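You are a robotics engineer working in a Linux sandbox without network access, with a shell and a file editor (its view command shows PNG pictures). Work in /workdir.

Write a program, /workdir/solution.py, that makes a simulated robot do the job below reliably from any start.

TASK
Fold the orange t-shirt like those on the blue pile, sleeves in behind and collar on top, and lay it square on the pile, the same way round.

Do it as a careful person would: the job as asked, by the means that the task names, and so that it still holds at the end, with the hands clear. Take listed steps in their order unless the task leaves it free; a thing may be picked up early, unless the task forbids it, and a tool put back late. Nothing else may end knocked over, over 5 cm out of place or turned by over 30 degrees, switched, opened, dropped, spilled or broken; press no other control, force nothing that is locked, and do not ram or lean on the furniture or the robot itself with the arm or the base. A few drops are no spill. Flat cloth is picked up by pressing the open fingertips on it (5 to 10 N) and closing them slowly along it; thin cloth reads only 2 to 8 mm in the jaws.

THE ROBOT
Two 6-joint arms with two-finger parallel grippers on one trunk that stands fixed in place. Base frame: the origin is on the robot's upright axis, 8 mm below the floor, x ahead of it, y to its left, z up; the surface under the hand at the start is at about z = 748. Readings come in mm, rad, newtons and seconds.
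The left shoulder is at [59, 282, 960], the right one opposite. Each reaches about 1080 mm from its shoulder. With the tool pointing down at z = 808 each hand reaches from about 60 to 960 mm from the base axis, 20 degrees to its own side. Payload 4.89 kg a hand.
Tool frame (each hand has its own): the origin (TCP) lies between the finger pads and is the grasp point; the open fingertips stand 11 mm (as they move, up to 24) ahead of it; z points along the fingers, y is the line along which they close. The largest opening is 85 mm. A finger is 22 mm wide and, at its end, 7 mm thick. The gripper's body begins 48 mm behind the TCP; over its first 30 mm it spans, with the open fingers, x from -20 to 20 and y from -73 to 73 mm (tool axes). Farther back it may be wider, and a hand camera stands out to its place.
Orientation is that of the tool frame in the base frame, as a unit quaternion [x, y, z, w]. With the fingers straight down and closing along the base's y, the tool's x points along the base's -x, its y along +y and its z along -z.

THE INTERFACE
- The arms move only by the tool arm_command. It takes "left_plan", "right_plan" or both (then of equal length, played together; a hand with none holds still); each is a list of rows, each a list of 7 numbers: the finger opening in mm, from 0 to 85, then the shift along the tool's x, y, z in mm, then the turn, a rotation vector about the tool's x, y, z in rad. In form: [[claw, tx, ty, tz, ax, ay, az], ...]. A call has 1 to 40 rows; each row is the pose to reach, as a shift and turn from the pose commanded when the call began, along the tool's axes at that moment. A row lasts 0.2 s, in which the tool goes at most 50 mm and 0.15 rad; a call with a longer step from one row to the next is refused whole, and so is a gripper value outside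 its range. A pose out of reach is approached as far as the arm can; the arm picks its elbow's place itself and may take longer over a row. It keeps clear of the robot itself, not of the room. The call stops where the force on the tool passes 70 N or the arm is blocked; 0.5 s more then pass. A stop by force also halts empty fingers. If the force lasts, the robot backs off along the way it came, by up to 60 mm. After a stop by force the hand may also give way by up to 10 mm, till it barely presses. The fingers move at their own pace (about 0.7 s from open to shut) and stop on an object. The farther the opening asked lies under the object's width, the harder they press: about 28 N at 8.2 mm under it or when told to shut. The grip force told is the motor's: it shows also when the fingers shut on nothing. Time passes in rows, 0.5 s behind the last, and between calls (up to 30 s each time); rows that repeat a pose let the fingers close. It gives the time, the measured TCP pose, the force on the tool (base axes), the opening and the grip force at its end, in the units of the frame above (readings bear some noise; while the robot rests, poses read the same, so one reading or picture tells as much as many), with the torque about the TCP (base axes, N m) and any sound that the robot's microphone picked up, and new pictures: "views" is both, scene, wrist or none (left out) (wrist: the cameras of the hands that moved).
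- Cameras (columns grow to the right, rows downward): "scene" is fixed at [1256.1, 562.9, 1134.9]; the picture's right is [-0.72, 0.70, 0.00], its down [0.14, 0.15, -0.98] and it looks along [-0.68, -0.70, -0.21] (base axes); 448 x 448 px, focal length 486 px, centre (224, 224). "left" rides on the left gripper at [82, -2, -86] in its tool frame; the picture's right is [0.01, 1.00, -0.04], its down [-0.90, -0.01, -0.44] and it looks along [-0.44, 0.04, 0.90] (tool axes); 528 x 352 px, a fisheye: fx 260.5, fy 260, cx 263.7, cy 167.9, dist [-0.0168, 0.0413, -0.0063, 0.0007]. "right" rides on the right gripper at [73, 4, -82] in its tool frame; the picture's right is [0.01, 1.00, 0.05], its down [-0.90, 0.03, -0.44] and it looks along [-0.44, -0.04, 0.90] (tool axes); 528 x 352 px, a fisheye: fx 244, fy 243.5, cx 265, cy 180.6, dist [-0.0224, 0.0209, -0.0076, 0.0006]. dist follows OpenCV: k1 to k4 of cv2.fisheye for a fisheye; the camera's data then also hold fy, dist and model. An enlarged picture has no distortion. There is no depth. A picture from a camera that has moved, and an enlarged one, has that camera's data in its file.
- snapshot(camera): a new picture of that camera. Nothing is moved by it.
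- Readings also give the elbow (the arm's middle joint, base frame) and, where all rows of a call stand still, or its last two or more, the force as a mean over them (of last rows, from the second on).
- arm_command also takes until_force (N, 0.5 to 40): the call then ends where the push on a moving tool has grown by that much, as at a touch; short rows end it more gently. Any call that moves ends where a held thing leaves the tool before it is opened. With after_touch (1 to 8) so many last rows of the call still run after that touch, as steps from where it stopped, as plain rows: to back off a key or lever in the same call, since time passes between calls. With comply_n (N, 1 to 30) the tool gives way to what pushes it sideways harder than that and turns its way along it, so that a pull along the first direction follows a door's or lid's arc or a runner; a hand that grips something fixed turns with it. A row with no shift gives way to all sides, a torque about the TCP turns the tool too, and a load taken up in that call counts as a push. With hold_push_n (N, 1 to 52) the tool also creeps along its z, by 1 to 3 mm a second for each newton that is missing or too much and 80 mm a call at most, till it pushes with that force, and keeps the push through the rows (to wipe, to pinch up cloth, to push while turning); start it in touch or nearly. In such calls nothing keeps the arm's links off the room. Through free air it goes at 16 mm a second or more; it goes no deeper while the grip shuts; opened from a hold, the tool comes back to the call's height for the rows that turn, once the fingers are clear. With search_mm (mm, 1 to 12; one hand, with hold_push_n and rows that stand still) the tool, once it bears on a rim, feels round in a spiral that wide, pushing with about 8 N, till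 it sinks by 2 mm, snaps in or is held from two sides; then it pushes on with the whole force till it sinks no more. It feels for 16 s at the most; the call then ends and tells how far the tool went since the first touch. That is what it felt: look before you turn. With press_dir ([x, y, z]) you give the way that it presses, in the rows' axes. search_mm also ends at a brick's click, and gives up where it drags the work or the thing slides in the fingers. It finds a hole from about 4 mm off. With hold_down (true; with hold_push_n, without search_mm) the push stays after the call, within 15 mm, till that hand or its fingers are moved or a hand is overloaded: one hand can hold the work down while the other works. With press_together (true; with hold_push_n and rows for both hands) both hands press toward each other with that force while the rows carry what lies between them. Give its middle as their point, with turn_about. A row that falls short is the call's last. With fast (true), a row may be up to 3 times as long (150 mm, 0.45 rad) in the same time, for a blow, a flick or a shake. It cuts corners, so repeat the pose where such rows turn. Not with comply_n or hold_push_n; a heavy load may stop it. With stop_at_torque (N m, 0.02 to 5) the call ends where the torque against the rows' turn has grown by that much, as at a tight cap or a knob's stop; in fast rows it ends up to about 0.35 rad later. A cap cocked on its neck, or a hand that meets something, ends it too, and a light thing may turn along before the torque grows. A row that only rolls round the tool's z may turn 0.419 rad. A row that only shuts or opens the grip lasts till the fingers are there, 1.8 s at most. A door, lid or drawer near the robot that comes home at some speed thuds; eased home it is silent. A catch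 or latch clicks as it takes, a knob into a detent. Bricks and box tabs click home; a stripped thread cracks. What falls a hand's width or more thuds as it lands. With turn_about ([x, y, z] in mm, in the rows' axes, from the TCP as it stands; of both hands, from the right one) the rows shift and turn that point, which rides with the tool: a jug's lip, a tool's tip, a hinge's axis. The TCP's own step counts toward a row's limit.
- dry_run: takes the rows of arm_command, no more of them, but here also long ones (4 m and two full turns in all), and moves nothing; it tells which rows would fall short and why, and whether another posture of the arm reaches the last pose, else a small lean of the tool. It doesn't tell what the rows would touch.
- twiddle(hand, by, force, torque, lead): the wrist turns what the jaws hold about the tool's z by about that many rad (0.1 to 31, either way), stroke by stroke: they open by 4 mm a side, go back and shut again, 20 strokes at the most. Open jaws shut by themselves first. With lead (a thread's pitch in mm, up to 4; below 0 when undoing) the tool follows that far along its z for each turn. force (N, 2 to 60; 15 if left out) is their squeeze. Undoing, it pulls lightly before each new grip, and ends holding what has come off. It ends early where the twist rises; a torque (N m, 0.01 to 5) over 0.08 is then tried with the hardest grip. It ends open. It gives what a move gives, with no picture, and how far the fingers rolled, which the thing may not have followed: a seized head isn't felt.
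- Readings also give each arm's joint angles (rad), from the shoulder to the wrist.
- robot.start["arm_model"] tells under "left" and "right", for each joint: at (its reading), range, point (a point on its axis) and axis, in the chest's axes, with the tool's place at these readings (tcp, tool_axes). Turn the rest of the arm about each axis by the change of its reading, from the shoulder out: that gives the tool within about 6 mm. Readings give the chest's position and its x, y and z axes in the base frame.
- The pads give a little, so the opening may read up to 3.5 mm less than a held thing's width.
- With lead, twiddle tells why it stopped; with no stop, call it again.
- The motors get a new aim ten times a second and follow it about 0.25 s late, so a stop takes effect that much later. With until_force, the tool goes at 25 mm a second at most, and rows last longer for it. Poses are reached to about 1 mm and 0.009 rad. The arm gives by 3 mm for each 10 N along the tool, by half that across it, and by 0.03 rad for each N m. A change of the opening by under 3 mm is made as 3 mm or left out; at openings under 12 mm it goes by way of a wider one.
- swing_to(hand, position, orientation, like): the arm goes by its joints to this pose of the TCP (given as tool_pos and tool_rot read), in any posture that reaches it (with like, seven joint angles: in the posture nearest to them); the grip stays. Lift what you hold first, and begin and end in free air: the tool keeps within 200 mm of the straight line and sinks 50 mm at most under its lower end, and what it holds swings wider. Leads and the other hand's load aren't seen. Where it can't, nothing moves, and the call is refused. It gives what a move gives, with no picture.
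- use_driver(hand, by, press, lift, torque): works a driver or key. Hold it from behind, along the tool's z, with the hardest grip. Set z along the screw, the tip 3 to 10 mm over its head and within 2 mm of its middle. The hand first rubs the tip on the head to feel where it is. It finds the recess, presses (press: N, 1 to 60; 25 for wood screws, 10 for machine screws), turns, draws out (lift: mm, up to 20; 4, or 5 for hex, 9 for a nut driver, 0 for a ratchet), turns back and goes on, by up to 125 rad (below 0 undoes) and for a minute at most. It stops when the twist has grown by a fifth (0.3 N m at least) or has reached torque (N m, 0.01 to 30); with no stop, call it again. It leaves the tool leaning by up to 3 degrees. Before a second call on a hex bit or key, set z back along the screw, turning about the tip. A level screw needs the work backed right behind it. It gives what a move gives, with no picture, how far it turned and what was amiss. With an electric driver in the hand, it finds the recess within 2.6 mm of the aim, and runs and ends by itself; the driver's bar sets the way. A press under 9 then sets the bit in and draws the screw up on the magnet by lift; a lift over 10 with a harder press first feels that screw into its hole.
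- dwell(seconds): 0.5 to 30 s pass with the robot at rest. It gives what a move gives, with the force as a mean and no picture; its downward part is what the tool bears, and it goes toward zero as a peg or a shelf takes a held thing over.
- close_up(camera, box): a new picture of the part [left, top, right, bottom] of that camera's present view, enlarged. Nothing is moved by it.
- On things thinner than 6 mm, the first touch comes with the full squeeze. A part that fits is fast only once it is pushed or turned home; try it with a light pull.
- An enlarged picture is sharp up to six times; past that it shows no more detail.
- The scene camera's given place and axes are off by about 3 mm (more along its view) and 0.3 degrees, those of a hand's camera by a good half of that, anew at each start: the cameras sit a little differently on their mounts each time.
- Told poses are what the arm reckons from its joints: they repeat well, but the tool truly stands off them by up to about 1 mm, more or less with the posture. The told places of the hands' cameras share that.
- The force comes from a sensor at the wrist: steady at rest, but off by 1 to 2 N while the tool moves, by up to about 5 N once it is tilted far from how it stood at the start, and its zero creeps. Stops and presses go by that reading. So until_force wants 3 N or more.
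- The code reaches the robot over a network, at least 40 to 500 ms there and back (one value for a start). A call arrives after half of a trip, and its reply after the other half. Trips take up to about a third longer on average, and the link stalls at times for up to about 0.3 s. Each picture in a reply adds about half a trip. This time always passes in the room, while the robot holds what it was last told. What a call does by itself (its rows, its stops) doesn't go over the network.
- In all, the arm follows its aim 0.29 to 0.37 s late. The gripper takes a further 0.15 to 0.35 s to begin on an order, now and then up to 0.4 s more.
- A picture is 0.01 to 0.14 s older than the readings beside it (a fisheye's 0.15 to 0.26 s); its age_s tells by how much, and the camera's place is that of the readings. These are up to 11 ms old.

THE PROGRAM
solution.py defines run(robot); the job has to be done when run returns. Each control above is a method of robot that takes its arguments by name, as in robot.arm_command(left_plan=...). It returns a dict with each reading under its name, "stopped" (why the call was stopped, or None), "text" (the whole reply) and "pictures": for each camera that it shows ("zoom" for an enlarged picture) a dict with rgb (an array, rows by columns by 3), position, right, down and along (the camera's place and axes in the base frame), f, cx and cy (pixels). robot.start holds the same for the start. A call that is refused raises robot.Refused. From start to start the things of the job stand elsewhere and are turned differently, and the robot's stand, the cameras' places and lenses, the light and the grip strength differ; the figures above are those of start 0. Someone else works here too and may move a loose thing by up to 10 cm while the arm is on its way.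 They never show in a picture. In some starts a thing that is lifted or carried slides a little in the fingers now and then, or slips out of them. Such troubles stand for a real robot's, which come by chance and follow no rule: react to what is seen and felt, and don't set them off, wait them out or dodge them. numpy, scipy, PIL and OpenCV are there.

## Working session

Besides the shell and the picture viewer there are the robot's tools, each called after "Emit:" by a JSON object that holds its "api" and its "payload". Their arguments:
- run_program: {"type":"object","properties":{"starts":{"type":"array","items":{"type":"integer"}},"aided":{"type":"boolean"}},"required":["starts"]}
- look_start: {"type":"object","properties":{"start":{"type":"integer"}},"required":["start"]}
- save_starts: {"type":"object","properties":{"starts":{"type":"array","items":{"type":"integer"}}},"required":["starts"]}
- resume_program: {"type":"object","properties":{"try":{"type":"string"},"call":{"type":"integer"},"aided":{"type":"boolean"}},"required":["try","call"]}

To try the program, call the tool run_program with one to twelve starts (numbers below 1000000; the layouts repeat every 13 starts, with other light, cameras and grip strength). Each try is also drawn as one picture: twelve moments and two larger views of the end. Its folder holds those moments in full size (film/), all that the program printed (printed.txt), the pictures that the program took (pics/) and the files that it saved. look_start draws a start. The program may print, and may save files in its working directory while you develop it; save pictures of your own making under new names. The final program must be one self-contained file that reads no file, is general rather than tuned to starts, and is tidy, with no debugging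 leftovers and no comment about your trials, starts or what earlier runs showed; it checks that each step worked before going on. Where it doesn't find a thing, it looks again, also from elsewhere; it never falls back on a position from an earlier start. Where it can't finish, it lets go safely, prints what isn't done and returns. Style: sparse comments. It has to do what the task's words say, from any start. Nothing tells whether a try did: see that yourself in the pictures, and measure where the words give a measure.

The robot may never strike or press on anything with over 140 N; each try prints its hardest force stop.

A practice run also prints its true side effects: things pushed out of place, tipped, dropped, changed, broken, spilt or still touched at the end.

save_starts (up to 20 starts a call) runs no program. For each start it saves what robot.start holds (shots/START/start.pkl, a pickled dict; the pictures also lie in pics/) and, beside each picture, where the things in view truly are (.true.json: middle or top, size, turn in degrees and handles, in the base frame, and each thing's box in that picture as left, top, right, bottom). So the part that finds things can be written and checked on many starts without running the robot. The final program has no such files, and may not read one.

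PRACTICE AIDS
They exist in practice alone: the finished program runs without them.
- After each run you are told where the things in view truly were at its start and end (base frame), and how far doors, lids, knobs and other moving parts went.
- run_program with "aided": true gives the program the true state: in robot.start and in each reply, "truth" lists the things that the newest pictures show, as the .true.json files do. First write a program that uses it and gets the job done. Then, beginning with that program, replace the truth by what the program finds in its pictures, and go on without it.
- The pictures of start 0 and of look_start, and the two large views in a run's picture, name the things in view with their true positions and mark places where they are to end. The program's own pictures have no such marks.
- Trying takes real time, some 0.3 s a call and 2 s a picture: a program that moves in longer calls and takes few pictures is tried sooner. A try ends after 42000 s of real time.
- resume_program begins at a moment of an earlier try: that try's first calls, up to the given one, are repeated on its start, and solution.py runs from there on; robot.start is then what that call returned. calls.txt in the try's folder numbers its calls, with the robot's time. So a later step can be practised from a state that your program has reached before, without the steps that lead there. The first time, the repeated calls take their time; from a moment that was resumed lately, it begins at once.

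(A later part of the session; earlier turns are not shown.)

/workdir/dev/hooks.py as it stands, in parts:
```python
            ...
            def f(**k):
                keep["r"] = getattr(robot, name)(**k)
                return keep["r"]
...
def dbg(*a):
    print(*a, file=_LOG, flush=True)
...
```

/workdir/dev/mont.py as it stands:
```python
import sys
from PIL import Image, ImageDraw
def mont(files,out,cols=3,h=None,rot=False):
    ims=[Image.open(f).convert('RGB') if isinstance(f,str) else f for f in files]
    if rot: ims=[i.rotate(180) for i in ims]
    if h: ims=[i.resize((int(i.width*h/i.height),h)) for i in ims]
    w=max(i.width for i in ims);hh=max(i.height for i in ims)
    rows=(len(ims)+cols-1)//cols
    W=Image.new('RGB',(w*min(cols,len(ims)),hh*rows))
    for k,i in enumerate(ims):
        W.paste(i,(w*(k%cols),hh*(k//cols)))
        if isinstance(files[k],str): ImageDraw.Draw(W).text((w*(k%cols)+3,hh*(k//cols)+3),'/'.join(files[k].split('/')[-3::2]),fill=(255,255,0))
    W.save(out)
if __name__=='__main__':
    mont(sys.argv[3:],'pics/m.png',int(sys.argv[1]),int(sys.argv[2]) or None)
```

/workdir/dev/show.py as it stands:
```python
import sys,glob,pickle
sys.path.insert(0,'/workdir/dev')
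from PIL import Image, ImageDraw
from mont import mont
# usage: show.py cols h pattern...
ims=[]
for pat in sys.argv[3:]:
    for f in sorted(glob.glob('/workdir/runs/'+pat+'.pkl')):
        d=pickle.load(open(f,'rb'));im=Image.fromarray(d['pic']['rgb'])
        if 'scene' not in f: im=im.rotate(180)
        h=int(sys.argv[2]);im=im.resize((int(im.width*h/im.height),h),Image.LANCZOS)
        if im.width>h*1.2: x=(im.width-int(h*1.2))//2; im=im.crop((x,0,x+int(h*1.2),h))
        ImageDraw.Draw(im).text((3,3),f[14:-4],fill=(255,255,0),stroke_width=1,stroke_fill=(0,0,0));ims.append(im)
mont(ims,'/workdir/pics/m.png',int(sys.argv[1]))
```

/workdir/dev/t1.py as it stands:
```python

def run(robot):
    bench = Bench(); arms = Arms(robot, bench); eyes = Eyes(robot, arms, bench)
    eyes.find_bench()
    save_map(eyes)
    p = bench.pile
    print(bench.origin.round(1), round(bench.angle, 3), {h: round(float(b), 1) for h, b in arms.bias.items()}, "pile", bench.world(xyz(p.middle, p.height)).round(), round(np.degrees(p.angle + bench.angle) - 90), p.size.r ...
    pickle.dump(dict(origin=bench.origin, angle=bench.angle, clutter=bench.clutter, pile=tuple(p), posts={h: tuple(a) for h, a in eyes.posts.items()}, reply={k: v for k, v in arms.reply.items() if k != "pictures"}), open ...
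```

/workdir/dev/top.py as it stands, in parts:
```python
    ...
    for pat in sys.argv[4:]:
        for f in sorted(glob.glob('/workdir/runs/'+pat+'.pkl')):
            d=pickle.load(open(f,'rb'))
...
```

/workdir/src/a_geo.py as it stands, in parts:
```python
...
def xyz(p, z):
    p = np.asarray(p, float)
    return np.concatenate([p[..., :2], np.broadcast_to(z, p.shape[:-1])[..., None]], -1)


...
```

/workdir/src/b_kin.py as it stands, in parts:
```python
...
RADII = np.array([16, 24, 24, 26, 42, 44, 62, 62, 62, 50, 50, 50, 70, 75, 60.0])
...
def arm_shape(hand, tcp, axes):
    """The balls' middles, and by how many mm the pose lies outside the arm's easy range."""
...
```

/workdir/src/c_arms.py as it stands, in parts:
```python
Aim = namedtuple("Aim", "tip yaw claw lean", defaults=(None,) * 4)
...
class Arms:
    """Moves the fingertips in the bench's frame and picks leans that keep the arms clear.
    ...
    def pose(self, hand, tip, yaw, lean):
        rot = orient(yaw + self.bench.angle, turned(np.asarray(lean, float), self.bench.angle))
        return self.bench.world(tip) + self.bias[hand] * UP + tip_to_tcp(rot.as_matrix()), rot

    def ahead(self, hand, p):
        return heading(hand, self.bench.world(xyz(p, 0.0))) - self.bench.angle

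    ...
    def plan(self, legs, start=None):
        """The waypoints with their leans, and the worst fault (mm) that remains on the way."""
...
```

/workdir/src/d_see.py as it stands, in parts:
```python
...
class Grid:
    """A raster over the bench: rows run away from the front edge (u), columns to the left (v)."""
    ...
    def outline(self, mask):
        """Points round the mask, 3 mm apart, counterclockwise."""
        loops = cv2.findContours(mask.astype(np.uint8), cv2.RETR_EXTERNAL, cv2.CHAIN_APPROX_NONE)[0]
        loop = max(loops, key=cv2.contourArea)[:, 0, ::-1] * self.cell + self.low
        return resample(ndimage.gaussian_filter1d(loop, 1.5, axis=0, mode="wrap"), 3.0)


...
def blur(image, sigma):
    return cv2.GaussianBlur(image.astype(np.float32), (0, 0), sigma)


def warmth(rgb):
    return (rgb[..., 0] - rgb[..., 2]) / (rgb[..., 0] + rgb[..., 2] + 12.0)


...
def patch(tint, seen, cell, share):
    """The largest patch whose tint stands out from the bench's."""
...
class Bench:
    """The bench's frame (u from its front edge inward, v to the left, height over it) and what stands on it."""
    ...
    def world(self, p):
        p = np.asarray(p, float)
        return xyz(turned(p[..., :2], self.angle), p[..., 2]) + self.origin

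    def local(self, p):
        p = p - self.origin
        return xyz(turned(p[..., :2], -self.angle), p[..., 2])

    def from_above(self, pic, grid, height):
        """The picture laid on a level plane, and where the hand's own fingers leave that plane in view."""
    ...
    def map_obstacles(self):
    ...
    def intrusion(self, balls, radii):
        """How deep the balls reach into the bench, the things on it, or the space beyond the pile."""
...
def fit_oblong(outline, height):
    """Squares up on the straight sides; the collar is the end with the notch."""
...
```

Emit:
{"api": "run_program", "payload": {"starts": [0,1,2,4,5,6,7,8,9,10,11,12], "aided": true}}

```text
start 0: the program crashed; ended at 15 s after 8 calls; force stops 0; side effects: none; picture: runs/015_start0/film.png
truly, at the start (base frame, mm): orange t-shirt middle [906.0, -282.0, 774.0], its own corners (two of the hem, then the upper outer ends) [[920.0, -295.0, 749.0], [911.0, -229.0, 749.0], [904.0, -187.0, 753.0], [938.0, -375.0, 749.0]], the middle of its top edge [950.0, -176.0, 749.0], 24% lying open; shade ring middle [767.0, 145.0, 757.0], turned 34.0 degrees; enamel shade middle [840.0, 265.0, 761.0], turned -52.0 degrees; shade ring middle [874.0, 114.0, 757.0], turned -17.0 degrees; enamel shade middle [890.0, 436.0, 761.0], turned -10.0 degrees; shade ring middle [999.0, 124.0, 757.0], turned -46.0 degrees; folded blue t-shirt middle [751.0, -605.0, 779.0], turned -101.0 degrees
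truly, at the end (base frame, mm): orange t-shirt middle [906.0, -282.0, 774.0], its own corners (two of the hem, then the upper outer ends) [[920.0, -295.0, 749.0], [911.0, -229.0, 749.0], [904.0, -187.0, 753.0], [938.0, -375.0, 749.0]], the middle of its top edge [950.0, -176.0, 749.0], 24% lying open; folded blue t-shirt middle [751.0, -605.0, 779.0], turned -101.0 degrees; folded blue t-shirt middle [760.0, -614.0, 758.0], turned -104.0 degrees; shade ring middle [767.0, 145.0, 757.0], turned 34.0 degrees; shade ring middle [874.0, 114.0, 757.0], turned -17.0 degrees
Traceback (most recent call last):
  File "solution.py", line 659, in run
    eyes.find_bench()
    ~~~~~~~~~~~~~~~^^
  File "solution.py", line 535, in find_bench
    self.feel_bench(self.scan()[1])
    ~~~~~~~~~~~~~~~^^^^^^^^^^^^^^^^
  File "solution.py", line 559, in feel_bench
    heights[h] = self.feel(h, grid.points.reshape(-1, 2)[merit.argmax()], 35.0, -50.0)
                 ~~~~~~~~~^^^^^^^^^^^^^^^^^^^^^^^^^^^^^^^^^^^^^^^^^^^^^^^^^^^^^^^^^^^^
  File "solution.py", line 547, in feel
    if arms.move({hand: Aim(xyz(spot, low), lean=arms.now(hand).lean)}, step=2.5, until_force=3.0):
       ~~~~~~~~~^^^^^^^^^^^^^^^^^^^^^^^^^^^^^^^^^^^^^^^^^^^^^^^^^^^^^^^^^^^^^^^^^^^^^^^^^^^^^^^^^^
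  File "solution.py", line 239, in move
    raise Setback(f"the arms have no clear way, by {fault:.0f} mm")
<run_path>.Setback: the arms have no clear way, by 15 mm

start 1: the program crashed; ended at 13 s after 8 calls; force stops 0; side effects: none; picture: runs/015_start1/film.png
truly, at the start (base frame, mm): orange t-shirt middle [824.0, -247.0, 760.0], its own corners (two of the hem, then the upper outer ends) [[830.0, -265.0, 736.0], [852.0, -202.0, 736.0], [864.0, -162.0, 740.0], [811.0, -345.0, 736.0]], the middle of its top edge [910.0, -172.0, 736.0], 24% lying open; folded blue t-shirt middle [591.0, -539.0, 766.0], turned -130.0 degrees; folded blue t-shirt middle [594.0, -552.0, 745.0], turned -133.0 degrees
truly, at the end (base frame, mm): orange t-shirt middle [824.0, -247.0, 760.0], its own corners (two of the hem, then the upper outer ends) [[830.0, -265.0, 736.0], [852.0, -202.0, 736.0], [864.0, -162.0, 740.0], [811.0, -345.0, 736.0]], the middle of its top edge [910.0, -172.0, 736.0], 24% lying open; folded blue t-shirt middle [591.0, -539.0, 766.0], turned -130.0 degrees; folded blue t-shirt middle [594.0, -552.0, 745.0], turned -133.0 degrees
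Traceback (most recent call last):
  File "solution.py", line 659, in run
    eyes.find_bench()
    ~~~~~~~~~~~~~~~^^
  File "solution.py", line 535, in find_bench
    self.feel_bench(self.scan()[1])
    ~~~~~~~~~~~~~~~^^^^^^^^^^^^^^^^
  File "solution.py", line 559, in feel_bench
    heights[h] = self.feel(h, grid.points.reshape(-1, 2)[merit.argmax()], 35.0, -50.0)
                 ~~~~~~~~~^^^^^^^^^^^^^^^^^^^^^^^^^^^^^^^^^^^^^^^^^^^^^^^^^^^^^^^^^^^^
  File "solution.py", line 547, in feel
    if arms.move({hand: Aim(xyz(spot, low), lean=arms.now(hand).lean)}, step=2.5, until_force=3.0):
       ~~~~~~~~~^^^^^^^^^^^^^^^^^^^^^^^^^^^^^^^^^^^^^^^^^^^^^^^^^^^^^^^^^^^^^^^^^^^^^^^^^^^^^^^^^^
  File "solution.py", line 239, in move
    raise Setback(f"the arms have no clear way, by {fault:.0f} mm")
<run_path>.Setback: the arms have no clear way, by 15 mm

start 2: the program crashed; ended at 12 s after 8 calls; force stops 0; side effects: none; picture: runs/015_start2/film.png
truly, at the start (base frame, mm): orange t-shirt middle [771.0, 229.0, 768.0], its own corners (two of the hem, then the upper outer ends) [[789.0, 233.0, 744.0], [730.0, 263.0, 744.0], [692.0, 282.0, 748.0], [866.0, 203.0, 743.0]], the middle of its top edge [708.0, 326.0, 744.0], 24% lying open; shade ring middle [449.0, 487.0, 751.0], turned 21.0 degrees; shade ring middle [575.0, 554.0, 751.0], turned 86.0 degrees; enamel shade middle [468.0, 665.0, 756.0], turned 78.0 degrees; shade ring middle [629.0, 621.0, 751.0], turned 16.0 degrees; enamel shade middle [348.0, 791.0, 756.0], turned -4.0 degrees
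truly, at the end (base frame, mm): orange t-shirt middle [771.0, 229.0, 768.0], its own corners (two of the hem, then the upper outer ends) [[789.0, 233.0, 744.0], [730.0, 263.0, 744.0], [692.0, 282.0, 748.0], [866.0, 203.0, 743.0]], the middle of its top edge [708.0, 326.0, 744.0], 24% lying open; folded blue t-shirt middle [956.0, -51.0, 774.0], turned -57.0 degrees; folded blue t-shirt middle [969.0, -52.0, 752.0], turned -60.0 degrees
Traceback (most recent call last):
  File "solution.py", line 659, in run
    eyes.find_bench()
    ~~~~~~~~~~~~~~~^^
  File "solution.py", line 535, in find_bench
    self.feel_bench(self.scan()[1])
    ~~~~~~~~~~~~~~~^^^^^^^^^^^^^^^^
  File "solution.py", line 559, in feel_bench
    heights[h] = self.feel(h, grid.points.reshape(-1, 2)[merit.argmax()], 35.0, -50.0)
                 ~~~~~~~~~^^^^^^^^^^^^^^^^^^^^^^^^^^^^^^^^^^^^^^^^^^^^^^^^^^^^^^^^^^^^
  File "solution.py", line 547, in feel
    if arms.move({hand: Aim(xyz(spot, low), lean=arms.now(hand).lean)}, step=2.5, until_force=3.0):
       ~~~~~~~~~^^^^^^^^^^^^^^^^^^^^^^^^^^^^^^^^^^^^^^^^^^^^^^^^^^^^^^^^^^^^^^^^^^^^^^^^^^^^^^^^^^
  File "solution.py", line 239, in move
    raise Setback(f"the arms have no clear way, by {fault:.0f} mm")
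<run_path>.Setback: the arms have no clear way, by 15 mm

start 4: the program crashed; ended at 11 s after 8 calls; force stops 0; side effects: none; picture: runs/015_start4/film.png
truly, at the start (base frame, mm): orange t-shirt middle [850.0, -173.0, 771.0], its own corners (two of the hem, then the upper outer ends) [[869.0, -177.0, 747.0], [829.0, -124.0, 747.0], [803.0, -90.0, 751.0], [924.0, -239.0, 746.0]], the middle of its top edge [838.0, -58.0, 747.0], 24% lying open; shade ring middle [703.0, 231.0, 754.0], turned 40.0 degrees; shade ring middle [776.0, 200.0, 754.0], turned -41.0 degrees; folded blue t-shirt middle [742.0, -498.0, 777.0], turned -95.0 degrees; folded blue t-shirt middle [752.0, -506.0, 755.0], turned -97.0 degrees; enamel shade middle [780.0, 347.0, 758.0], turned 40.0 degrees; shade ring middle [888.0, 196.0, 754.0], turned -14.0 degrees
truly, at the end (base frame, mm): orange t-shirt middle [850.0, -173.0, 771.0], its own corners (two of the hem, then the upper outer ends) [[869.0, -177.0, 747.0], [829.0, -124.0, 747.0], [803.0, -90.0, 751.0], [924.0, -239.0, 746.0]], the middle of its top edge [838.0, -58.0, 747.0], 24% lying open; folded blue t-shirt middle [742.0, -498.0, 777.0], turned -95.0 degrees; folded blue t-shirt middle [752.0, -506.0, 755.0], turned -97.0 degrees; shade ring middle [776.0, 200.0, 754.0], turned -41.0 degrees; shade ring middle [703.0, 231.0, 754.0], turned 40.0 degrees; shade ring middle [888.0, 196.0, 754.0], turned -14.0 degrees
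Traceback (most recent call last):
  File "solution.py", line 659, in run
    eyes.find_bench()
    ~~~~~~~~~~~~~~~^^
  File "solution.py", line 535, in find_bench
    self.feel_bench(self.scan()[1])
    ~~~~~~~~~~~~~~~^^^^^^^^^^^^^^^^
  File "solution.py", line 559, in feel_bench
    heights[h] = self.feel(h, grid.points.reshape(-1, 2)[merit.argmax()], 35.0, -50.0)
                 ~~~~~~~~~^^^^^^^^^^^^^^^^^^^^^^^^^^^^^^^^^^^^^^^^^^^^^^^^^^^^^^^^^^^^
  File "solution.py", line 547, in feel
    if arms.move({hand: Aim(xyz(spot, low), lean=arms.now(hand).lean)}, step=2.5, until_force=3.0):
       ~~~~~~~~~^^^^^^^^^^^^^^^^^^^^^^^^^^^^^^^^^^^^^^^^^^^^^^^^^^^^^^^^^^^^^^^^^^^^^^^^^^^^^^^^^^
  File "solution.py", line 239, in move
    raise Setback(f"the arms have no clear way, by {fault:.0f} mm")
<run_path>.Setback: the arms have no clear way, by 15 mm

start 5: the program crashed; ended at 12 s after 8 calls; force stops 0; side effects: none; picture: runs/015_start5/film.png
truly, at the start (base frame, mm): orange t-shirt middle [846.0, -219.0, 767.0], its own corners (two of the hem, then the upper outer ends) [[856.0, -235.0, 742.0], [865.0, -169.0, 743.0], [870.0, -127.0, 747.0], [853.0, -317.0, 742.0]], the middle of its top edge [917.0, -128.0, 743.0], 24% lying open; shade ring middle [749.0, 100.0, 750.0], turned -4.0 degrees; folded blue t-shirt middle [679.0, -598.0, 772.0], turned -103.0 degrees; folded blue t-shirt middle [688.0, -608.0, 751.0], turned -106.0 degrees
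truly, at the end (base frame, mm): orange t-shirt middle [846.0, -219.0, 767.0], its own corners (two of the hem, then the upper outer ends) [[856.0, -235.0, 742.0], [865.0, -169.0, 743.0], [870.0, -127.0, 747.0], [853.0, -317.0, 742.0]], the middle of its top edge [917.0, -128.0, 743.0], 24% lying open; shade ring middle [749.0, 100.0, 750.0], turned -4.0 degrees; shade ring middle [892.0, 147.0, 750.0], turned -66.0 degrees; shade ring middle [952.0, 94.0, 750.0], turned -52.0 degrees; folded blue t-shirt middle [679.0, -598.0, 772.0], turned -103.0 degrees; folded blue t-shirt middle [688.0, -608.0, 751.0], turned -106.0 degrees
Traceback (most recent call last):
  File "solution.py", line 659, in run
    eyes.find_bench()
    ~~~~~~~~~~~~~~~^^
  File "solution.py", line 535, in find_bench
    self.feel_bench(self.scan()[1])
    ~~~~~~~~~~~~~~~^^^^^^^^^^^^^^^^
  File "solution.py", line 559, in feel_bench
    heights[h] = self.feel(h, grid.points.reshape(-1, 2)[merit.argmax()], 35.0, -50.0)
                 ~~~~~~~~~^^^^^^^^^^^^^^^^^^^^^^^^^^^^^^^^^^^^^^^^^^^^^^^^^^^^^^^^^^^^
  File "solution.py", line 547, in feel
    if arms.move({hand: Aim(xyz(spot, low), lean=arms.now(hand).lean)}, step=2.5, until_force=3.0):
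       ~~~~~~~~~^^^^^^^^^^^^^^^^^^^^^^^^^^^^^^^^^^^^^^^^^^^^^^^^^^^^^^^^^^^^^^^^^^^^^^^^^^^^^^^^^^
  File "solution.py", line 239, in move
    raise Setback(f"the arms have no clear way, by {fault:.0f} mm")
<run_path>.Setback: the arms have no clear way, by 15 mm

start 6: the program crashed; ended at 12 s after 8 calls; force stops 0; side effects: none; picture: runs/015_start6/film.png
truly, at the start (base frame, mm): orange t-shirt middle [749.0, 13.0, 767.0], its own corners (two of the hem, then the upper outer ends) [[763.0, 0.0, 743.0], [752.0, 66.0, 743.0], [744.0, 107.0, 747.0], [785.0, -79.0, 742.0]], the middle of its top edge [789.0, 120.0, 743.0], 24% lying open; folded blue t-shirt middle [714.0, -375.0, 773.0], turned -98.0 degrees; folded blue t-shirt middle [724.0, -384.0, 751.0], turned -100.0 degrees; shade ring middle [713.0, 406.0, 750.0], turned 23.0 degrees
truly, at the end (base frame, mm): orange t-shirt middle [749.0, 13.0, 767.0], its own corners (two of the hem, then the upper outer ends) [[763.0, 0.0, 743.0], [752.0, 66.0, 743.0], [744.0, 107.0, 747.0], [785.0, -79.0, 742.0]], the middle of its top edge [789.0, 120.0, 743.0], 24% lying open; folded blue t-shirt middle [714.0, -375.0, 773.0], turned -98.0 degrees; folded blue t-shirt middle [724.0, -384.0, 751.0], turned -100.0 degrees
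Traceback (most recent call last):
  File "solution.py", line 659, in run
    eyes.find_bench()
    ~~~~~~~~~~~~~~~^^
  File "solution.py", line 535, in find_bench
    self.feel_bench(self.scan()[1])
    ~~~~~~~~~~~~~~~^^^^^^^^^^^^^^^^
  File "solution.py", line 559, in feel_bench
    heights[h] = self.feel(h, grid.points.reshape(-1, 2)[merit.argmax()], 35.0, -50.0)
                 ~~~~~~~~~^^^^^^^^^^^^^^^^^^^^^^^^^^^^^^^^^^^^^^^^^^^^^^^^^^^^^^^^^^^^
  File "solution.py", line 547, in feel
    if arms.move({hand: Aim(xyz(spot, low), lean=arms.now(hand).lean)}, step=2.5, until_force=3.0):
       ~~~~~~~~~^^^^^^^^^^^^^^^^^^^^^^^^^^^^^^^^^^^^^^^^^^^^^^^^^^^^^^^^^^^^^^^^^^^^^^^^^^^^^^^^^^
  File "solution.py", line 239, in move
    raise Setback(f"the arms have no clear way, by {fault:.0f} mm")
<run_path>.Setback: the arms have no clear way, by 16 mm

start 7: the program crashed; ended at 15 s after 8 calls; force stops 0; side effects: none; picture: runs/015_start7/film.png
truly, at the start (base frame, mm): orange t-shirt middle [786.0, 75.0, 775.0], its own corners (two of the hem, then the upper outer ends) [[804.0, 70.0, 750.0], [767.0, 125.0, 750.0], [742.0, 159.0, 754.0], [857.0, 6.0, 750.0]], the middle of its top edge [778.0, 190.0, 750.0], 24% lying open; shade ring middle [721.0, 385.0, 758.0], turned 4.0 degrees; shade ring middle [641.0, 442.0, 758.0], turned -38.0 degrees; shade ring middle [827.0, 419.0, 758.0], turned 1.0 degrees; enamel shade middle [697.0, 543.0, 762.0], turned 50.0 degrees; folded blue t-shirt middle [834.0, -314.0, 780.0], turned -82.0 degrees
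truly, at the end (base frame, mm): orange t-shirt middle [786.0, 75.0, 775.0], its own corners (two of the hem, then the upper outer ends) [[804.0, 70.0, 750.0], [767.0, 125.0, 750.0], [742.0, 159.0, 754.0], [857.0, 6.0, 750.0]], the middle of its top edge [778.0, 190.0, 750.0], 24% lying open; folded blue t-shirt middle [834.0, -314.0, 780.0], turned -82.0 degrees; folded blue t-shirt middle [845.0, -321.0, 759.0], turned -85.0 degrees; shade ring middle [721.0, 385.0, 758.0], turned 4.0 degrees
Traceback (most recent call last):
  File "solution.py", line 659, in run
    eyes.find_bench()
    ~~~~~~~~~~~~~~~^^
  File "solution.py", line 535, in find_bench
    self.feel_bench(self.scan()[1])
    ~~~~~~~~~~~~~~~^^^^^^^^^^^^^^^^
  File "solution.py", line 559, in feel_bench
    heights[h] = self.feel(h, grid.points.reshape(-1, 2)[merit.argmax()], 35.0, -50.0)
                 ~~~~~~~~~^^^^^^^^^^^^^^^^^^^^^^^^^^^^^^^^^^^^^^^^^^^^^^^^^^^^^^^^^^^^
  File "solution.py", line 547, in feel
    if arms.move({hand: Aim(xyz(spot, low), lean=arms.now(hand).lean)}, step=2.5, until_force=3.0):
       ~~~~~~~~~^^^^^^^^^^^^^^^^^^^^^^^^^^^^^^^^^^^^^^^^^^^^^^^^^^^^^^^^^^^^^^^^^^^^^^^^^^^^^^^^^^
  File "solution.py", line 239, in move
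    raise Setback(f"the arms have no clear way, by {fault:.0f} mm")
<run_path>.Setback: the arms have no clear way, by 15 mm

start 8: the program crashed; ended at 14 s after 8 calls; force stops 0; side effects: none; picture: runs/015_start8/film.png
truly, at the start (base frame, mm): orange t-shirt middle [782.0, -23.0, 759.0], its own corners (two of the hem, then the upper outer ends) [[798.0, -33.0, 734.0], [774.0, 30.0, 735.0], [758.0, 69.0, 739.0], [835.0, -106.0, 734.0]], the middle of its top edge [800.0, 90.0, 735.0], 24% lying open; shade ring middle [622.0, 357.0, 742.0], turned 18.0 degrees; shade ring middle [708.0, 350.0, 742.0], turned -30.0 degrees; enamel shade middle [617.0, 502.0, 746.0], turned 47.0 degrees; shade ring middle [804.0, 399.0, 742.0], turned -23.0 degrees; folded blue t-shirt middle [866.0, -331.0, 764.0], turned -78.0 degrees; folded blue t-shirt middle [878.0, -336.0, 743.0], turned -81.0 degrees; enamel shade middle [618.0, 684.0, 746.0], turned -31.0 degrees; light bar middle [780.0, 670.0, 772.0], turned -74.0 degrees
truly, at the end (base frame, mm): orange t-shirt middle [782.0, -23.0, 759.0], its own corners (two of the hem, then the upper outer ends) [[798.0, -33.0, 734.0], [774.0, 30.0, 735.0], [758.0, 69.0, 739.0], [835.0, -106.0, 734.0]], the middle of its top edge [800.0, 90.0, 735.0], 24% lying open; folded blue t-shirt middle [866.0, -331.0, 764.0], turned -78.0 degrees; folded blue t-shirt middle [878.0, -336.0, 743.0], turned -81.0 degrees
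Traceback (most recent call last):
  File "solution.py", line 659, in run
    eyes.find_bench()
    ~~~~~~~~~~~~~~~^^
  File "solution.py", line 535, in find_bench
    self.feel_bench(self.scan()[1])
    ~~~~~~~~~~~~~~~^^^^^^^^^^^^^^^^
  File "solution.py", line 559, in feel_bench
    heights[h] = self.feel(h, grid.points.reshape(-1, 2)[merit.argmax()], 35.0, -50.0)
                 ~~~~~~~~~^^^^^^^^^^^^^^^^^^^^^^^^^^^^^^^^^^^^^^^^^^^^^^^^^^^^^^^^^^^^
  File "solution.py", line 547, in feel
    if arms.move({hand: Aim(xyz(spot, low), lean=arms.now(hand).lean)}, step=2.5, until_force=3.0):
       ~~~~~~~~~^^^^^^^^^^^^^^^^^^^^^^^^^^^^^^^^^^^^^^^^^^^^^^^^^^^^^^^^^^^^^^^^^^^^^^^^^^^^^^^^^^
  File "solution.py", line 239, in move
    raise Setback(f"the arms have no clear way, by {fault:.0f} mm")
<run_path>.Setback: the arms have no clear way, by 15 mm

start 9: the program crashed; ended at 13 s after 8 calls; force stops 0; side effects: none; picture: runs/015_start9/film.png
truly, at the start (base frame, mm): orange t-shirt middle [767.0, 367.0, 761.0], its own corners (two of the hem, then the upper outer ends) [[786.0, 367.0, 736.0], [734.0, 408.0, 736.0], [700.0, 434.0, 740.0], [856.0, 323.0, 736.0]], the middle of its top edge [725.0, 474.0, 736.0], 24% lying open; shade ring middle [439.0, 594.0, 744.0], turned -26.0 degrees; shade ring middle [506.0, 643.0, 744.0], turned 59.0 degrees; enamel shade middle [376.0, 749.0, 748.0], turned 24.0 degrees; shade ring middle [564.0, 694.0, 744.0], turned 1.0 degrees; folded blue t-shirt middle [900.0, 49.0, 766.0], turned -58.0 degrees
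truly, at the end (base frame, mm): orange t-shirt middle [767.0, 367.0, 761.0], its own corners (two of the hem, then the upper outer ends) [[786.0, 367.0, 736.0], [734.0, 408.0, 736.0], [700.0, 434.0, 740.0], [856.0, 323.0, 736.0]], the middle of its top edge [725.0, 474.0, 736.0], 24% lying open; shade ring middle [439.0, 594.0, 744.0], turned -26.0 degrees; folded blue t-shirt middle [900.0, 49.0, 766.0], turned -58.0 degrees; folded blue t-shirt middle [913.0, 47.0, 745.0], turned -61.0 degrees; shade ring middle [506.0, 643.0, 744.0], turned 59.0 degrees; shade ring middle [564.0, 694.0, 744.0], turned 1.0 degrees
Traceback (most recent call last):
  File "solution.py", line 659, in run
    eyes.find_bench()
    ~~~~~~~~~~~~~~~^^
  File "solution.py", line 535, in find_bench
    self.feel_bench(self.scan()[1])
    ~~~~~~~~~~~~~~~^^^^^^^^^^^^^^^^
  File "solution.py", line 559, in feel_bench
    heights[h] = self.feel(h, grid.points.reshape(-1, 2)[merit.argmax()], 35.0, -50.0)
                 ~~~~~~~~~^^^^^^^^^^^^^^^^^^^^^^^^^^^^^^^^^^^^^^^^^^^^^^^^^^^^^^^^^^^^
  File "solution.py", line 547, in feel
    if arms.move({hand: Aim(xyz(spot, low), lean=arms.now(hand).lean)}, step=2.5, until_force=3.0):
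       ~~~~~~~~~^^^^^^^^^^^^^^^^^^^^^^^^^^^^^^^^^^^^^^^^^^^^^^^^^^^^^^^^^^^^^^^^^^^^^^^^^^^^^^^^^^
  File "solution.py", line 239, in move
    raise Setback(f"the arms have no clear way, by {fault:.0f} mm")
<run_path>.Setback: the arms have no clear way, by 15 mm

start 10: the program crashed; ended at 11 s after 8 calls; force stops 0; side effects: none; picture: runs/015_start10/film.png
truly, at the start (base frame, mm): orange t-shirt middle [835.0, -235.0, 774.0], its own corners (two of the hem, then the upper outer ends) [[853.0, -242.0, 750.0], [819.0, -184.0, 750.0], [797.0, -148.0, 754.0], [902.0, -308.0, 749.0]], the middle of its top edge [834.0, -120.0, 750.0], 24% lying open; shade ring middle [776.0, 228.0, 757.0], turned -3.0 degrees; shade ring middle [865.0, 158.0, 757.0], turned -7.0 degrees; folded blue t-shirt middle [763.0, -537.0, 780.0], turned -100.0 degrees; folded blue t-shirt middle [772.0, -547.0, 758.0], turned -103.0 degrees; enamel shade middle [858.0, 334.0, 762.0], turned -4.0 degrees
truly, at the end (base frame, mm): orange t-shirt middle [835.0, -235.0, 774.0], its own corners (two of the hem, then the upper outer ends) [[853.0, -242.0, 750.0], [819.0, -184.0, 750.0], [797.0, -148.0, 754.0], [902.0, -308.0, 749.0]], the middle of its top edge [834.0, -120.0, 750.0], 24% lying open; folded blue t-shirt middle [763.0, -537.0, 780.0], turned -100.0 degrees; folded blue t-shirt middle [772.0, -547.0, 758.0], turned -103.0 degrees
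Traceback (most recent call last):
  File "solution.py", line 659, in run
    eyes.find_bench()
    ~~~~~~~~~~~~~~~^^
  File "solution.py", line 535, in find_bench
    self.feel_bench(self.scan()[1])
    ~~~~~~~~~~~~~~~^^^^^^^^^^^^^^^^
  File "solution.py", line 559, in feel_bench
    heights[h] = self.feel(h, grid.points.reshape(-1, 2)[merit.argmax()], 35.0, -50.0)
                 ~~~~~~~~~^^^^^^^^^^^^^^^^^^^^^^^^^^^^^^^^^^^^^^^^^^^^^^^^^^^^^^^^^^^^
  File "solution.py", line 547, in feel
    if arms.move({hand: Aim(xyz(spot, low), lean=arms.now(hand).lean)}, step=2.5, until_force=3.0):
       ~~~~~~~~~^^^^^^^^^^^^^^^^^^^^^^^^^^^^^^^^^^^^^^^^^^^^^^^^^^^^^^^^^^^^^^^^^^^^^^^^^^^^^^^^^^
  File "solution.py", line 239, in move
    raise Setback(f"the arms have no clear way, by {fault:.0f} mm")
<run_path>.Setback: the arms have no clear way, by 15 mm

start 11: the program crashed; ended at 12 s after 8 calls; force stops 0; side effects: none; picture: runs/015_start11/film.png
truly, at the start (base frame, mm): orange t-shirt middle [828.0, -228.0, 756.0], its own corners (two of the hem, then the upper outer ends) [[847.0, -231.0, 731.0], [801.0, -182.0, 732.0], [772.0, -152.0, 736.0], [909.0, -286.0, 731.0]], the middle of its top edge [802.0, -116.0, 732.0], 24% lying open; shade ring middle [672.0, 166.0, 739.0], turned 30.0 degrees; shade ring middle [749.0, 166.0, 739.0], turned 0.0 degrees; enamel shade middle [738.0, 314.0, 743.0], turned -4.0 degrees; shade ring middle [878.0, 218.0, 739.0], turned -39.0 degrees; enamel shade middle [695.0, 473.0, 743.0], turned -17.0 degrees
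truly, at the end (base frame, mm): orange t-shirt middle [828.0, -228.0, 756.0], its own corners (two of the hem, then the upper outer ends) [[847.0, -231.0, 731.0], [801.0, -182.0, 732.0], [772.0, -152.0, 736.0], [909.0, -286.0, 731.0]], the middle of its top edge [802.0, -116.0, 732.0], 24% lying open; folded blue t-shirt middle [739.0, -555.0, 761.0], turned -92.0 degrees; folded blue t-shirt middle [750.0, -563.0, 740.0], turned -95.0 degrees; shade ring middle [672.0, 166.0, 739.0], turned 30.0 degrees; shade ring middle [749.0, 166.0, 739.0], turned 0.0 degrees
Traceback (most recent call last):
  File "solution.py", line 659, in run
    eyes.find_bench()
    ~~~~~~~~~~~~~~~^^
  File "solution.py", line 535, in find_bench
    self.feel_bench(self.scan()[1])
    ~~~~~~~~~~~~~~~^^^^^^^^^^^^^^^^
  File "solution.py", line 559, in feel_bench
    heights[h] = self.feel(h, grid.points.reshape(-1, 2)[merit.argmax()], 35.0, -50.0)
                 ~~~~~~~~~^^^^^^^^^^^^^^^^^^^^^^^^^^^^^^^^^^^^^^^^^^^^^^^^^^^^^^^^^^^^
  File "solution.py", line 547, in feel
    if arms.move({hand: Aim(xyz(spot, low), lean=arms.now(hand).lean)}, step=2.5, until_force=3.0):
       ~~~~~~~~~^^^^^^^^^^^^^^^^^^^^^^^^^^^^^^^^^^^^^^^^^^^^^^^^^^^^^^^^^^^^^^^^^^^^^^^^^^^^^^^^^^
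  File "solution.py", line 239, in move
    raise Setback(f"the arms have no clear way, by {fault:.0f} mm")
<run_path>.Setback: the arms have no clear way, by 15 mm

start 12: the program crashed; ended at 12 s after 8 calls; force stops 0; side effects: none; picture: runs/015_start12/film.png
truly, at the start (base frame, mm): orange t-shirt middle [913.0, -240.0, 761.0], its own corners (two of the hem, then the upper outer ends) [[928.0, -253.0, 737.0], [914.0, -187.0, 737.0], [905.0, -146.0, 741.0], [951.0, -331.0, 736.0]], the middle of its top edge [950.0, -132.0, 737.0], 24% lying open; shade ring middle [720.0, 101.0, 744.0], turned -57.0 degrees; folded blue t-shirt middle [745.0, -614.0, 767.0], turned -99.0 degrees; folded blue t-shirt middle [754.0, -624.0, 745.0], turned -101.0 degrees; shade ring middle [838.0, 65.0, 744.0], turned -21.0 degrees; enamel shade middle [830.0, 182.0, 748.0], turned 2.0 degrees
truly, at the end (base frame, mm): orange t-shirt middle [913.0, -240.0, 761.0], its own corners (two of the hem, then the upper outer ends) [[928.0, -253.0, 737.0], [914.0, -187.0, 737.0], [905.0, -146.0, 741.0], [951.0, -331.0, 736.0]], the middle of its top edge [950.0, -132.0, 737.0], 24% lying open; shade ring middle [720.0, 101.0, 744.0], turned -57.0 degrees; shade ring middle [838.0, 65.0, 744.0], turned -21.0 degrees; shade ring middle [952.0, 80.0, 744.0], turned -22.0 degrees; enamel shade middle [830.0, 182.0, 748.0], turned 2.0 degrees; folded blue t-shirt middle [745.0, -614.0, 767.0], turned -99.0 degrees; folded blue t-shirt middle [754.0, -624.0, 745.0], turned -101.0 degrees
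Traceback (most recent call last):
  File "solution.py", line 659, in run
    eyes.find_bench()
    ~~~~~~~~~~~~~~~^^
  File "solution.py", line 535, in find_bench
    self.feel_bench(self.scan()[1])
    ~~~~~~~~~~~~~~~^^^^^^^^^^^^^^^^
  File "solution.py", line 559, in feel_bench
    heights[h] = self.feel(h, grid.points.reshape(-1, 2)[merit.argmax()], 35.0, -50.0)
                 ~~~~~~~~~^^^^^^^^^^^^^^^^^^^^^^^^^^^^^^^^^^^^^^^^^^^^^^^^^^^^^^^^^^^^
  File "solution.py", line 547, in feel
    if arms.move({hand: Aim(xyz(spot, low), lean=arms.now(hand).lean)}, step=2.5, until_force=3.0):
       ~~~~~~~~~^^^^^^^^^^^^^^^^^^^^^^^^^^^^^^^^^^^^^^^^^^^^^^^^^^^^^^^^^^^^^^^^^^^^^^^^^^^^^^^^^^
  File "solution.py", line 239, in move
    raise Setback(f"the arms have no clear way, by {fault:.0f} mm")
<run_path>.Setback: the arms have no clear way, by 15 mm
```

```bash
cd /workdir && sed -i 's/step=2.5, until_force=3.0):/step=2.5, tolerance=60, until_force=3.0):/' src/f_eyes.py && cat >> dev/hooks.py <<'EOF'
def guarded(f):
    def run(robot):
        import traceback
        try:
            f(robot)
        except Exception as e:
            dbg(traceback.format_exc())
            tb = traceback.extract_tb(e.__traceback__)
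            print("EXC", type(e).__name__, str(e)[:100], [f"{t.name}:{t.lineno}" for t in tb[1:]])
    return run
EOF
cat > mk.sh <<'EOF'
#!/bin/bash
# usage: mk.sh dev/tX.py  -> solution.py with dev hooks
cd /workdir
cat src/*.py dev/hooks.py "$@" > solution.py
echo -e "\nrun = guarded(run)" >> solution.py
python3 -m py_compile solution.py && rm -rf __pycache__ && wc -l solution.py
EOF
chmod +x mk.sh && ./mk.sh dev/t1.py
```

```text
675 solution.py
```

Emit:
{"api": "run_program", "payload": {"starts": [1], "aided": true}}

```text
start 1: the program ran to its end; ended at 43 s after 18 calls; force stops 0; side effects: none; picture: runs/016_start1/film.png
truly, at the start (base frame, mm): orange t-shirt middle [824.0, -247.0, 760.0], its own corners (two of the hem, then the upper outer ends) [[830.0, -265.0, 736.0], [852.0, -202.0, 736.0], [864.0, -162.0, 740.0], [811.0, -345.0, 736.0]], the middle of its top edge [910.0, -172.0, 736.0], 24% lying open; folded blue t-shirt middle [591.0, -539.0, 766.0], turned -130.0 degrees; folded blue t-shirt middle [594.0, -552.0, 745.0], turned -133.0 degrees
truly, at the end (base frame, mm): orange t-shirt middle [824.0, -247.0, 760.0], its own corners (two of the hem, then the upper outer ends) [[830.0, -265.0, 736.0], [852.0, -202.0, 736.0], [864.0, -162.0, 740.0], [811.0, -345.0, 736.0]], the middle of its top edge [910.0, -172.0, 736.0], 24% lying open; folded blue t-shirt middle [591.0, -539.0, 766.0], turned -130.0 degrees
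EXC Setback the arms have no clear way, by 22 mm ['run:669', 'find_bench:541', 'feel_pile:570', 'feel:546', 'move:239']
```

```bash
cd /workdir && cat runs/016_start1/log.txt | cut -c1-260; ls runs/016_start1; python3 dev/show.py 4 300 '016_start1/p*'
```

```text
   t=1.3 real=1 n=2 l: [560.1, 19.3, 330.0] y=-0.00 ln=[0.0, -0.0] e=0.2 F=[0.1, -0.4, -0.3] o=85.2 r: [531.7, -437.3, 329.9] y=-0.00 ln=[0.0, -0.0] e=0.2 F=[0.6, -0.1, -0.8] o=85.2 
   t=4.1 real=3 n=9 l: [499.8, 160.2, 540.0] y=-0.00 ln=[0.25, -0.0] e=0.3 F=[0.7, -1.0, -0.6] o=85.2 r: [500.2, -159.7, 540.0] y=0.00 ln=[0.25, -0.0] e=0.4 F=[0.2, 0.4, -1.0] o=85.2 
   t=8.4 real=8 n=6 l: [-49.7, 150.1, 530.0] y=-0.00 ln=[0.34, -0.0] e=0.3 F=[1.6, -0.6, -1.1] o=85.2 r: [39.9, -149.8, 529.7] y=0.00 ln=[0.26, 0.0] e=0.4 F=[0.7, 1.1, -0.3] o=85.2 
   t=14.5 real=15 n=14 l: [48.0, -76.0, 35.0] y=0.07 ln=[0.14, 0.01] e=2.0 F=[0.4, -0.2, 0.2] o=0.0 r: [40.2, -149.8, 529.6] y=-0.00 ln=[0.24, -0.05] e=0.4 F=[0.9, 0.2, -0.4] o=85.2 
   t=19.5 real=19 n=34 l: [48.0, -74.0, -12.1] y=0.07 ln=[0.14, 0.02] e=0.0 F=[1.1, -1.0, 0.7] o=0.0 r: [40.6, -149.9, 529.6] y=-0.00 ln=[0.24, -0.05] e=0.0 F=[0.5, 0.2, -0.5] o=85.2 
   t=23.8 real=22 n=16 l: [-50.0, 150.0, 530.0] y=0.00 ln=[0.34, 0.0] e=1.3 F=[1.4, -1.0, -1.6] o=84.9 r: [39.8, -149.8, 530.1] y=-0.00 ln=[0.26, -0.0] e=0.3 F=[1.1, 0.4, -0.3] o=85.2 
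   t=27.8 real=26 n=15 l: [-49.9, 150.7, 529.8] y=-0.00 ln=[0.36, 0.14] e=0.8 F=[1.6, -0.9, -0.9] o=84.9 r: [48.2, -75.8, 35.0] y=0.85 ln=[0.02, -0.28] e=0.3 F=[0.9, -0.8, -0.3] o=0.0 
   t=32.9 real=30 n=34 l: [-49.7, 151.4, 529.4] y=-0.00 ln=[0.36, 0.14] e=0.0 F=[1.6, -1.1, -1.0] o=84.9 r: [49.1, -75.5, -12.7] y=0.85 ln=[0.02, -0.28] e=0.0 F=[0.5, -0.3, 1.6] o=0.0 
   t=37.5 real=33 n=17 l: [-50.1, 150.0, 529.9] y=-0.00 ln=[0.34, 0.0] e=0.2 F=[1.4, -0.8, -1.4] o=84.9 r: [40.0, -150.0, 530.0] y=0.00 ln=[0.27, -0.0] e=1.4 F=[0.4, 0.1, -0.5] o=84.9 
   t=38.7 real=34 n=1 l: [-49.9, 150.0, 530.0] y=-0.00 ln=[0.34, -0.0] e=0.1 F=[1.3, -1.1, -0.9] o=84.9 r: [39.4, -150.1, 529.9] y=0.00 ln=[0.26, -0.0] e=0.6 F=[0.8, 1.0, 0.4] o=84.9 
   t=42.0 real=38 n=6 l: [-73.2, 150.5, 530.2] y=-0.01 ln=[0.32, -0.09] e=0.3 F=[1.5, -1.1, -1.0] o=84.9 r: [126.1, -213.2, 400.2] y=0.00 ln=[0.16, 0.0] e=0.3 F=[0.6, 0.5, 0.1] o=84.9 
Traceback (most recent call last):
  File "solution.py", line 660, in run
    f(robot)
    ~^^^^^^^
  File "solution.py", line 669, in run
    eyes.find_bench()
    ~~~~~~~~~~~~~~~^^
  File "solution.py", line 541, in find_bench
    self.feel_pile()
    ~~~~~~~~~~~~~~^^
  File "solution.py", line 570, in feel_pile
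    bench.pile = bench.pile._replace(height=self.feel(self.pile_hand(), bench.pile.middle, 110.0, 5.0))
                                            ~~~~~~~~~^^^^^^^^^^^^^^^^^^^^^^^^^^^^^^^^^^^^^^^^^^^^^^^^^
  File "solution.py", line 546, in feel
    arms.move({hand: Aim(xyz(spot, high + 90), yaw, 0.0)}, {hand: Aim(xyz(spot, high))})
    ~~~~~~~~~^^^^^^^^^^^^^^^^^^^^^^^^^^^^^^^^^^^^^^^^^^^^^^^^^^^^^^^^^^^^^^^^^^^^^^^^^^^
  File "solution.py", line 239, in move
    raise Setback(f"the arms have no clear way, by {fault:.0f} mm")
<run_path>.Setback: the arms have no clear way, by 22 mm

calls.txt
film
film.png
log.txt
p001_left.pkl
p002_right.pkl
p003_left.pkl
p004_right.pkl
p005_left.pkl
p006_right.pkl
p007_right.pkl
pics
printed.txt
solution.py
```

View /workdir/pics/m.png

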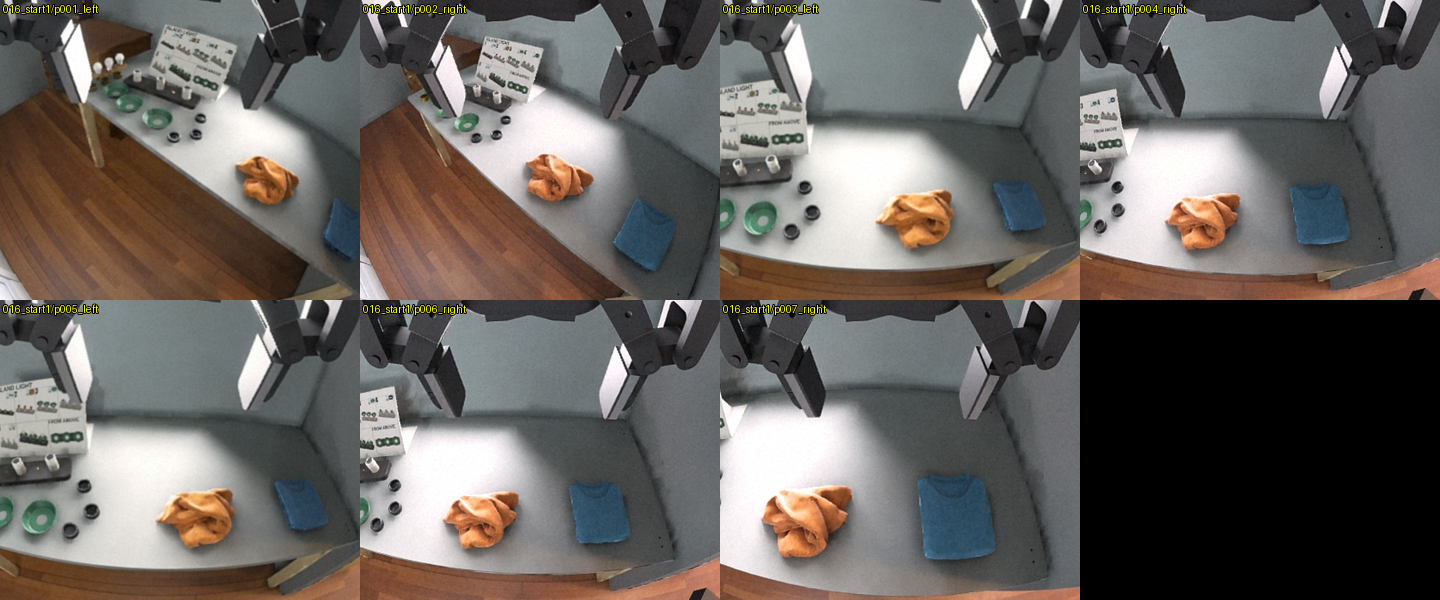

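```bash
cd /workdir && cat > dev/lib.py <<'EOF'
import glob, pickle, sys
exec("".join(open(f).read() for f in sorted(glob.glob("/workdir/src/*.py"))))
class Dummy:
    def __init__(s):
        s.start = {"left_tool_pos": [653, 282, 1068], "right_tool_pos": [653, -282, 1068], "left_tool_rot": [0, 1, 0, 0], "right_tool_rot": [0, 1, 0, 0], "left_opening": 85, "right_opening": 85}
def load(f):
    return pickle.load(open(f if f.startswith("/") else "/workdir/runs/" + f, "rb"))
def put(arms, aims):
    for h, a in aims.items():
        arms.sent[h] = arms.pose(h, np.array(a[0], float), a[1], np.array(a[3], float))
EOF
cat > /tmp/a.py <<'EOF'
exec(open("/workdir/dev/lib.py").read())
d = load("016_start1/p007_right.pkl")
b = Bench(); b.origin, b.angle = d["origin"], d["angle"]
grid = Grid((-100,-650),(420,-130),1.0)
rgb, seen = b.from_above(d["pic"], grid, 65.)
mask = patch(-blur(warmth(rgb), 1), seen & (grid.points[..., 0] > 0), grid.cell, 0.5)
b.pile = fit_oblong(grid.outline(mask), 70.); b.map_obstacles(); print(b.pile)
arms = Arms(Dummy(), b)
put(arms, {"left": ([-73.2,150.5,530], 0, 85, [.32,-.09]), "right": ([126.1,-213.2,400.2],0,85,[.16,0])})
spot = b.pile.middle; yaw = arms.ahead("right", spot); print(yaw, b.world(xyz(spot,0)))
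pts, f = arms.plan([{"right": Aim(xyz(spot,200), yaw, 0.)}, {"right": Aim(xyz(spot,110))}])
print(f)
for p in pts:
    a = p["right"]; tcp, rot = arms.pose("right", a.tip, a.yaw, a.lean); balls, ex = arm_shape("right", tcp, rot.as_matrix()); balls = b.local(balls)
    print(a.tip.round(), a.lean.round(2), ex, b.intrusion(balls[1:], RADII[1:]))
print(balls.round())
EOF
python3 /tmp/a.py
```

```text
Oblong(middle=array([ 179.81662639, -355.22712635]), angle=np.float64(0.019852344396996013), size=array([202.16174988, 167.11756875]), height=70.0)
0.26295658487639795 [ 587.99814516 -523.80313597  735.56935847]
22.629362932076674
[ 126. -213.  400.] [0.16 0.  ] 0.0 7.019994677531372
[ 153. -284.  300.] [ 0.43 -0.31] 0.0 0.9890007812052772
[ 180. -355.  200.] [ 0.38 -0.36] 0.0 22.629362932076674
[ 180. -355.  110.] [ 1.23 -0.14] 0.0 0.0
[[ 167. -351.  126.]
 [ 118. -317.  133.]
 [ 119. -374.  154.]
 [  41. -368.   87.]
 [  76. -341.  158.]
 [  10. -334.  182.]
 [ -67. -325.  209.]
 [-101. -346.  117.]
 [ -34. -454.  117.]
 [ -31. -453.  215.]
 [ -28. -453.  313.]
 [ -25. -452.  411.]
 [ -22. -451.  509.]
 [ -91. -340.  509.]
 [-225. -423.  367.]]
```

```bash
cd /workdir && cat > /tmp/a.py <<'EOF'
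exec(open("/workdir/dev/lib.py").read())
sys.path.insert(0,'/workdir/dev')
from mont import mont
from PIL import Image
ims=[]
for s in [0,1,2,4,5,6,7,8,9,10,11,12]:
    d = load(f"015_start{s}/p004_right.pkl")
    b = Bench(); b.origin, b.angle = d["origin"].copy(), d["angle"]
    pile=[o for o in d["truth"] if o["name"].startswith("folded")]
    top=max(pile,key=lambda o:o["centre"][2])
    b.origin[2]=top["centre"][2]-31
    c=b.local(np.array(top["centre"]))
    grid = Grid((-200,c[1]-400),(640,c[1]+140),2.0)
    rgb, seen = b.from_above(d["pic"], grid, 0.)
    im=np.clip((rgb-40)*2.2,0,255)
    for k in (200,250,300):
        im[::6,int((400-k)/2)]=(255,0,0)
    im[100,::4]=(0,255,0)
    im=np.ascontiguousarray(im[::-1,::-1].astype(np.uint8)); cv2.putText(im,f"{s} u={c[0]:.0f}",(3,20),0,.7,(255,255,0),2)
    ims.append(Image.fromarray(im))
mont(ims,'pics/m.png',6)
EOF
python3 /tmp/a.py
```

```text
Traceback (most recent call last):
  File "/tmp/a.py", line 10, in <module>
    top=max(pile,key=lambda o:o["centre"][2])
ValueError: max() iterable argument is empty
```

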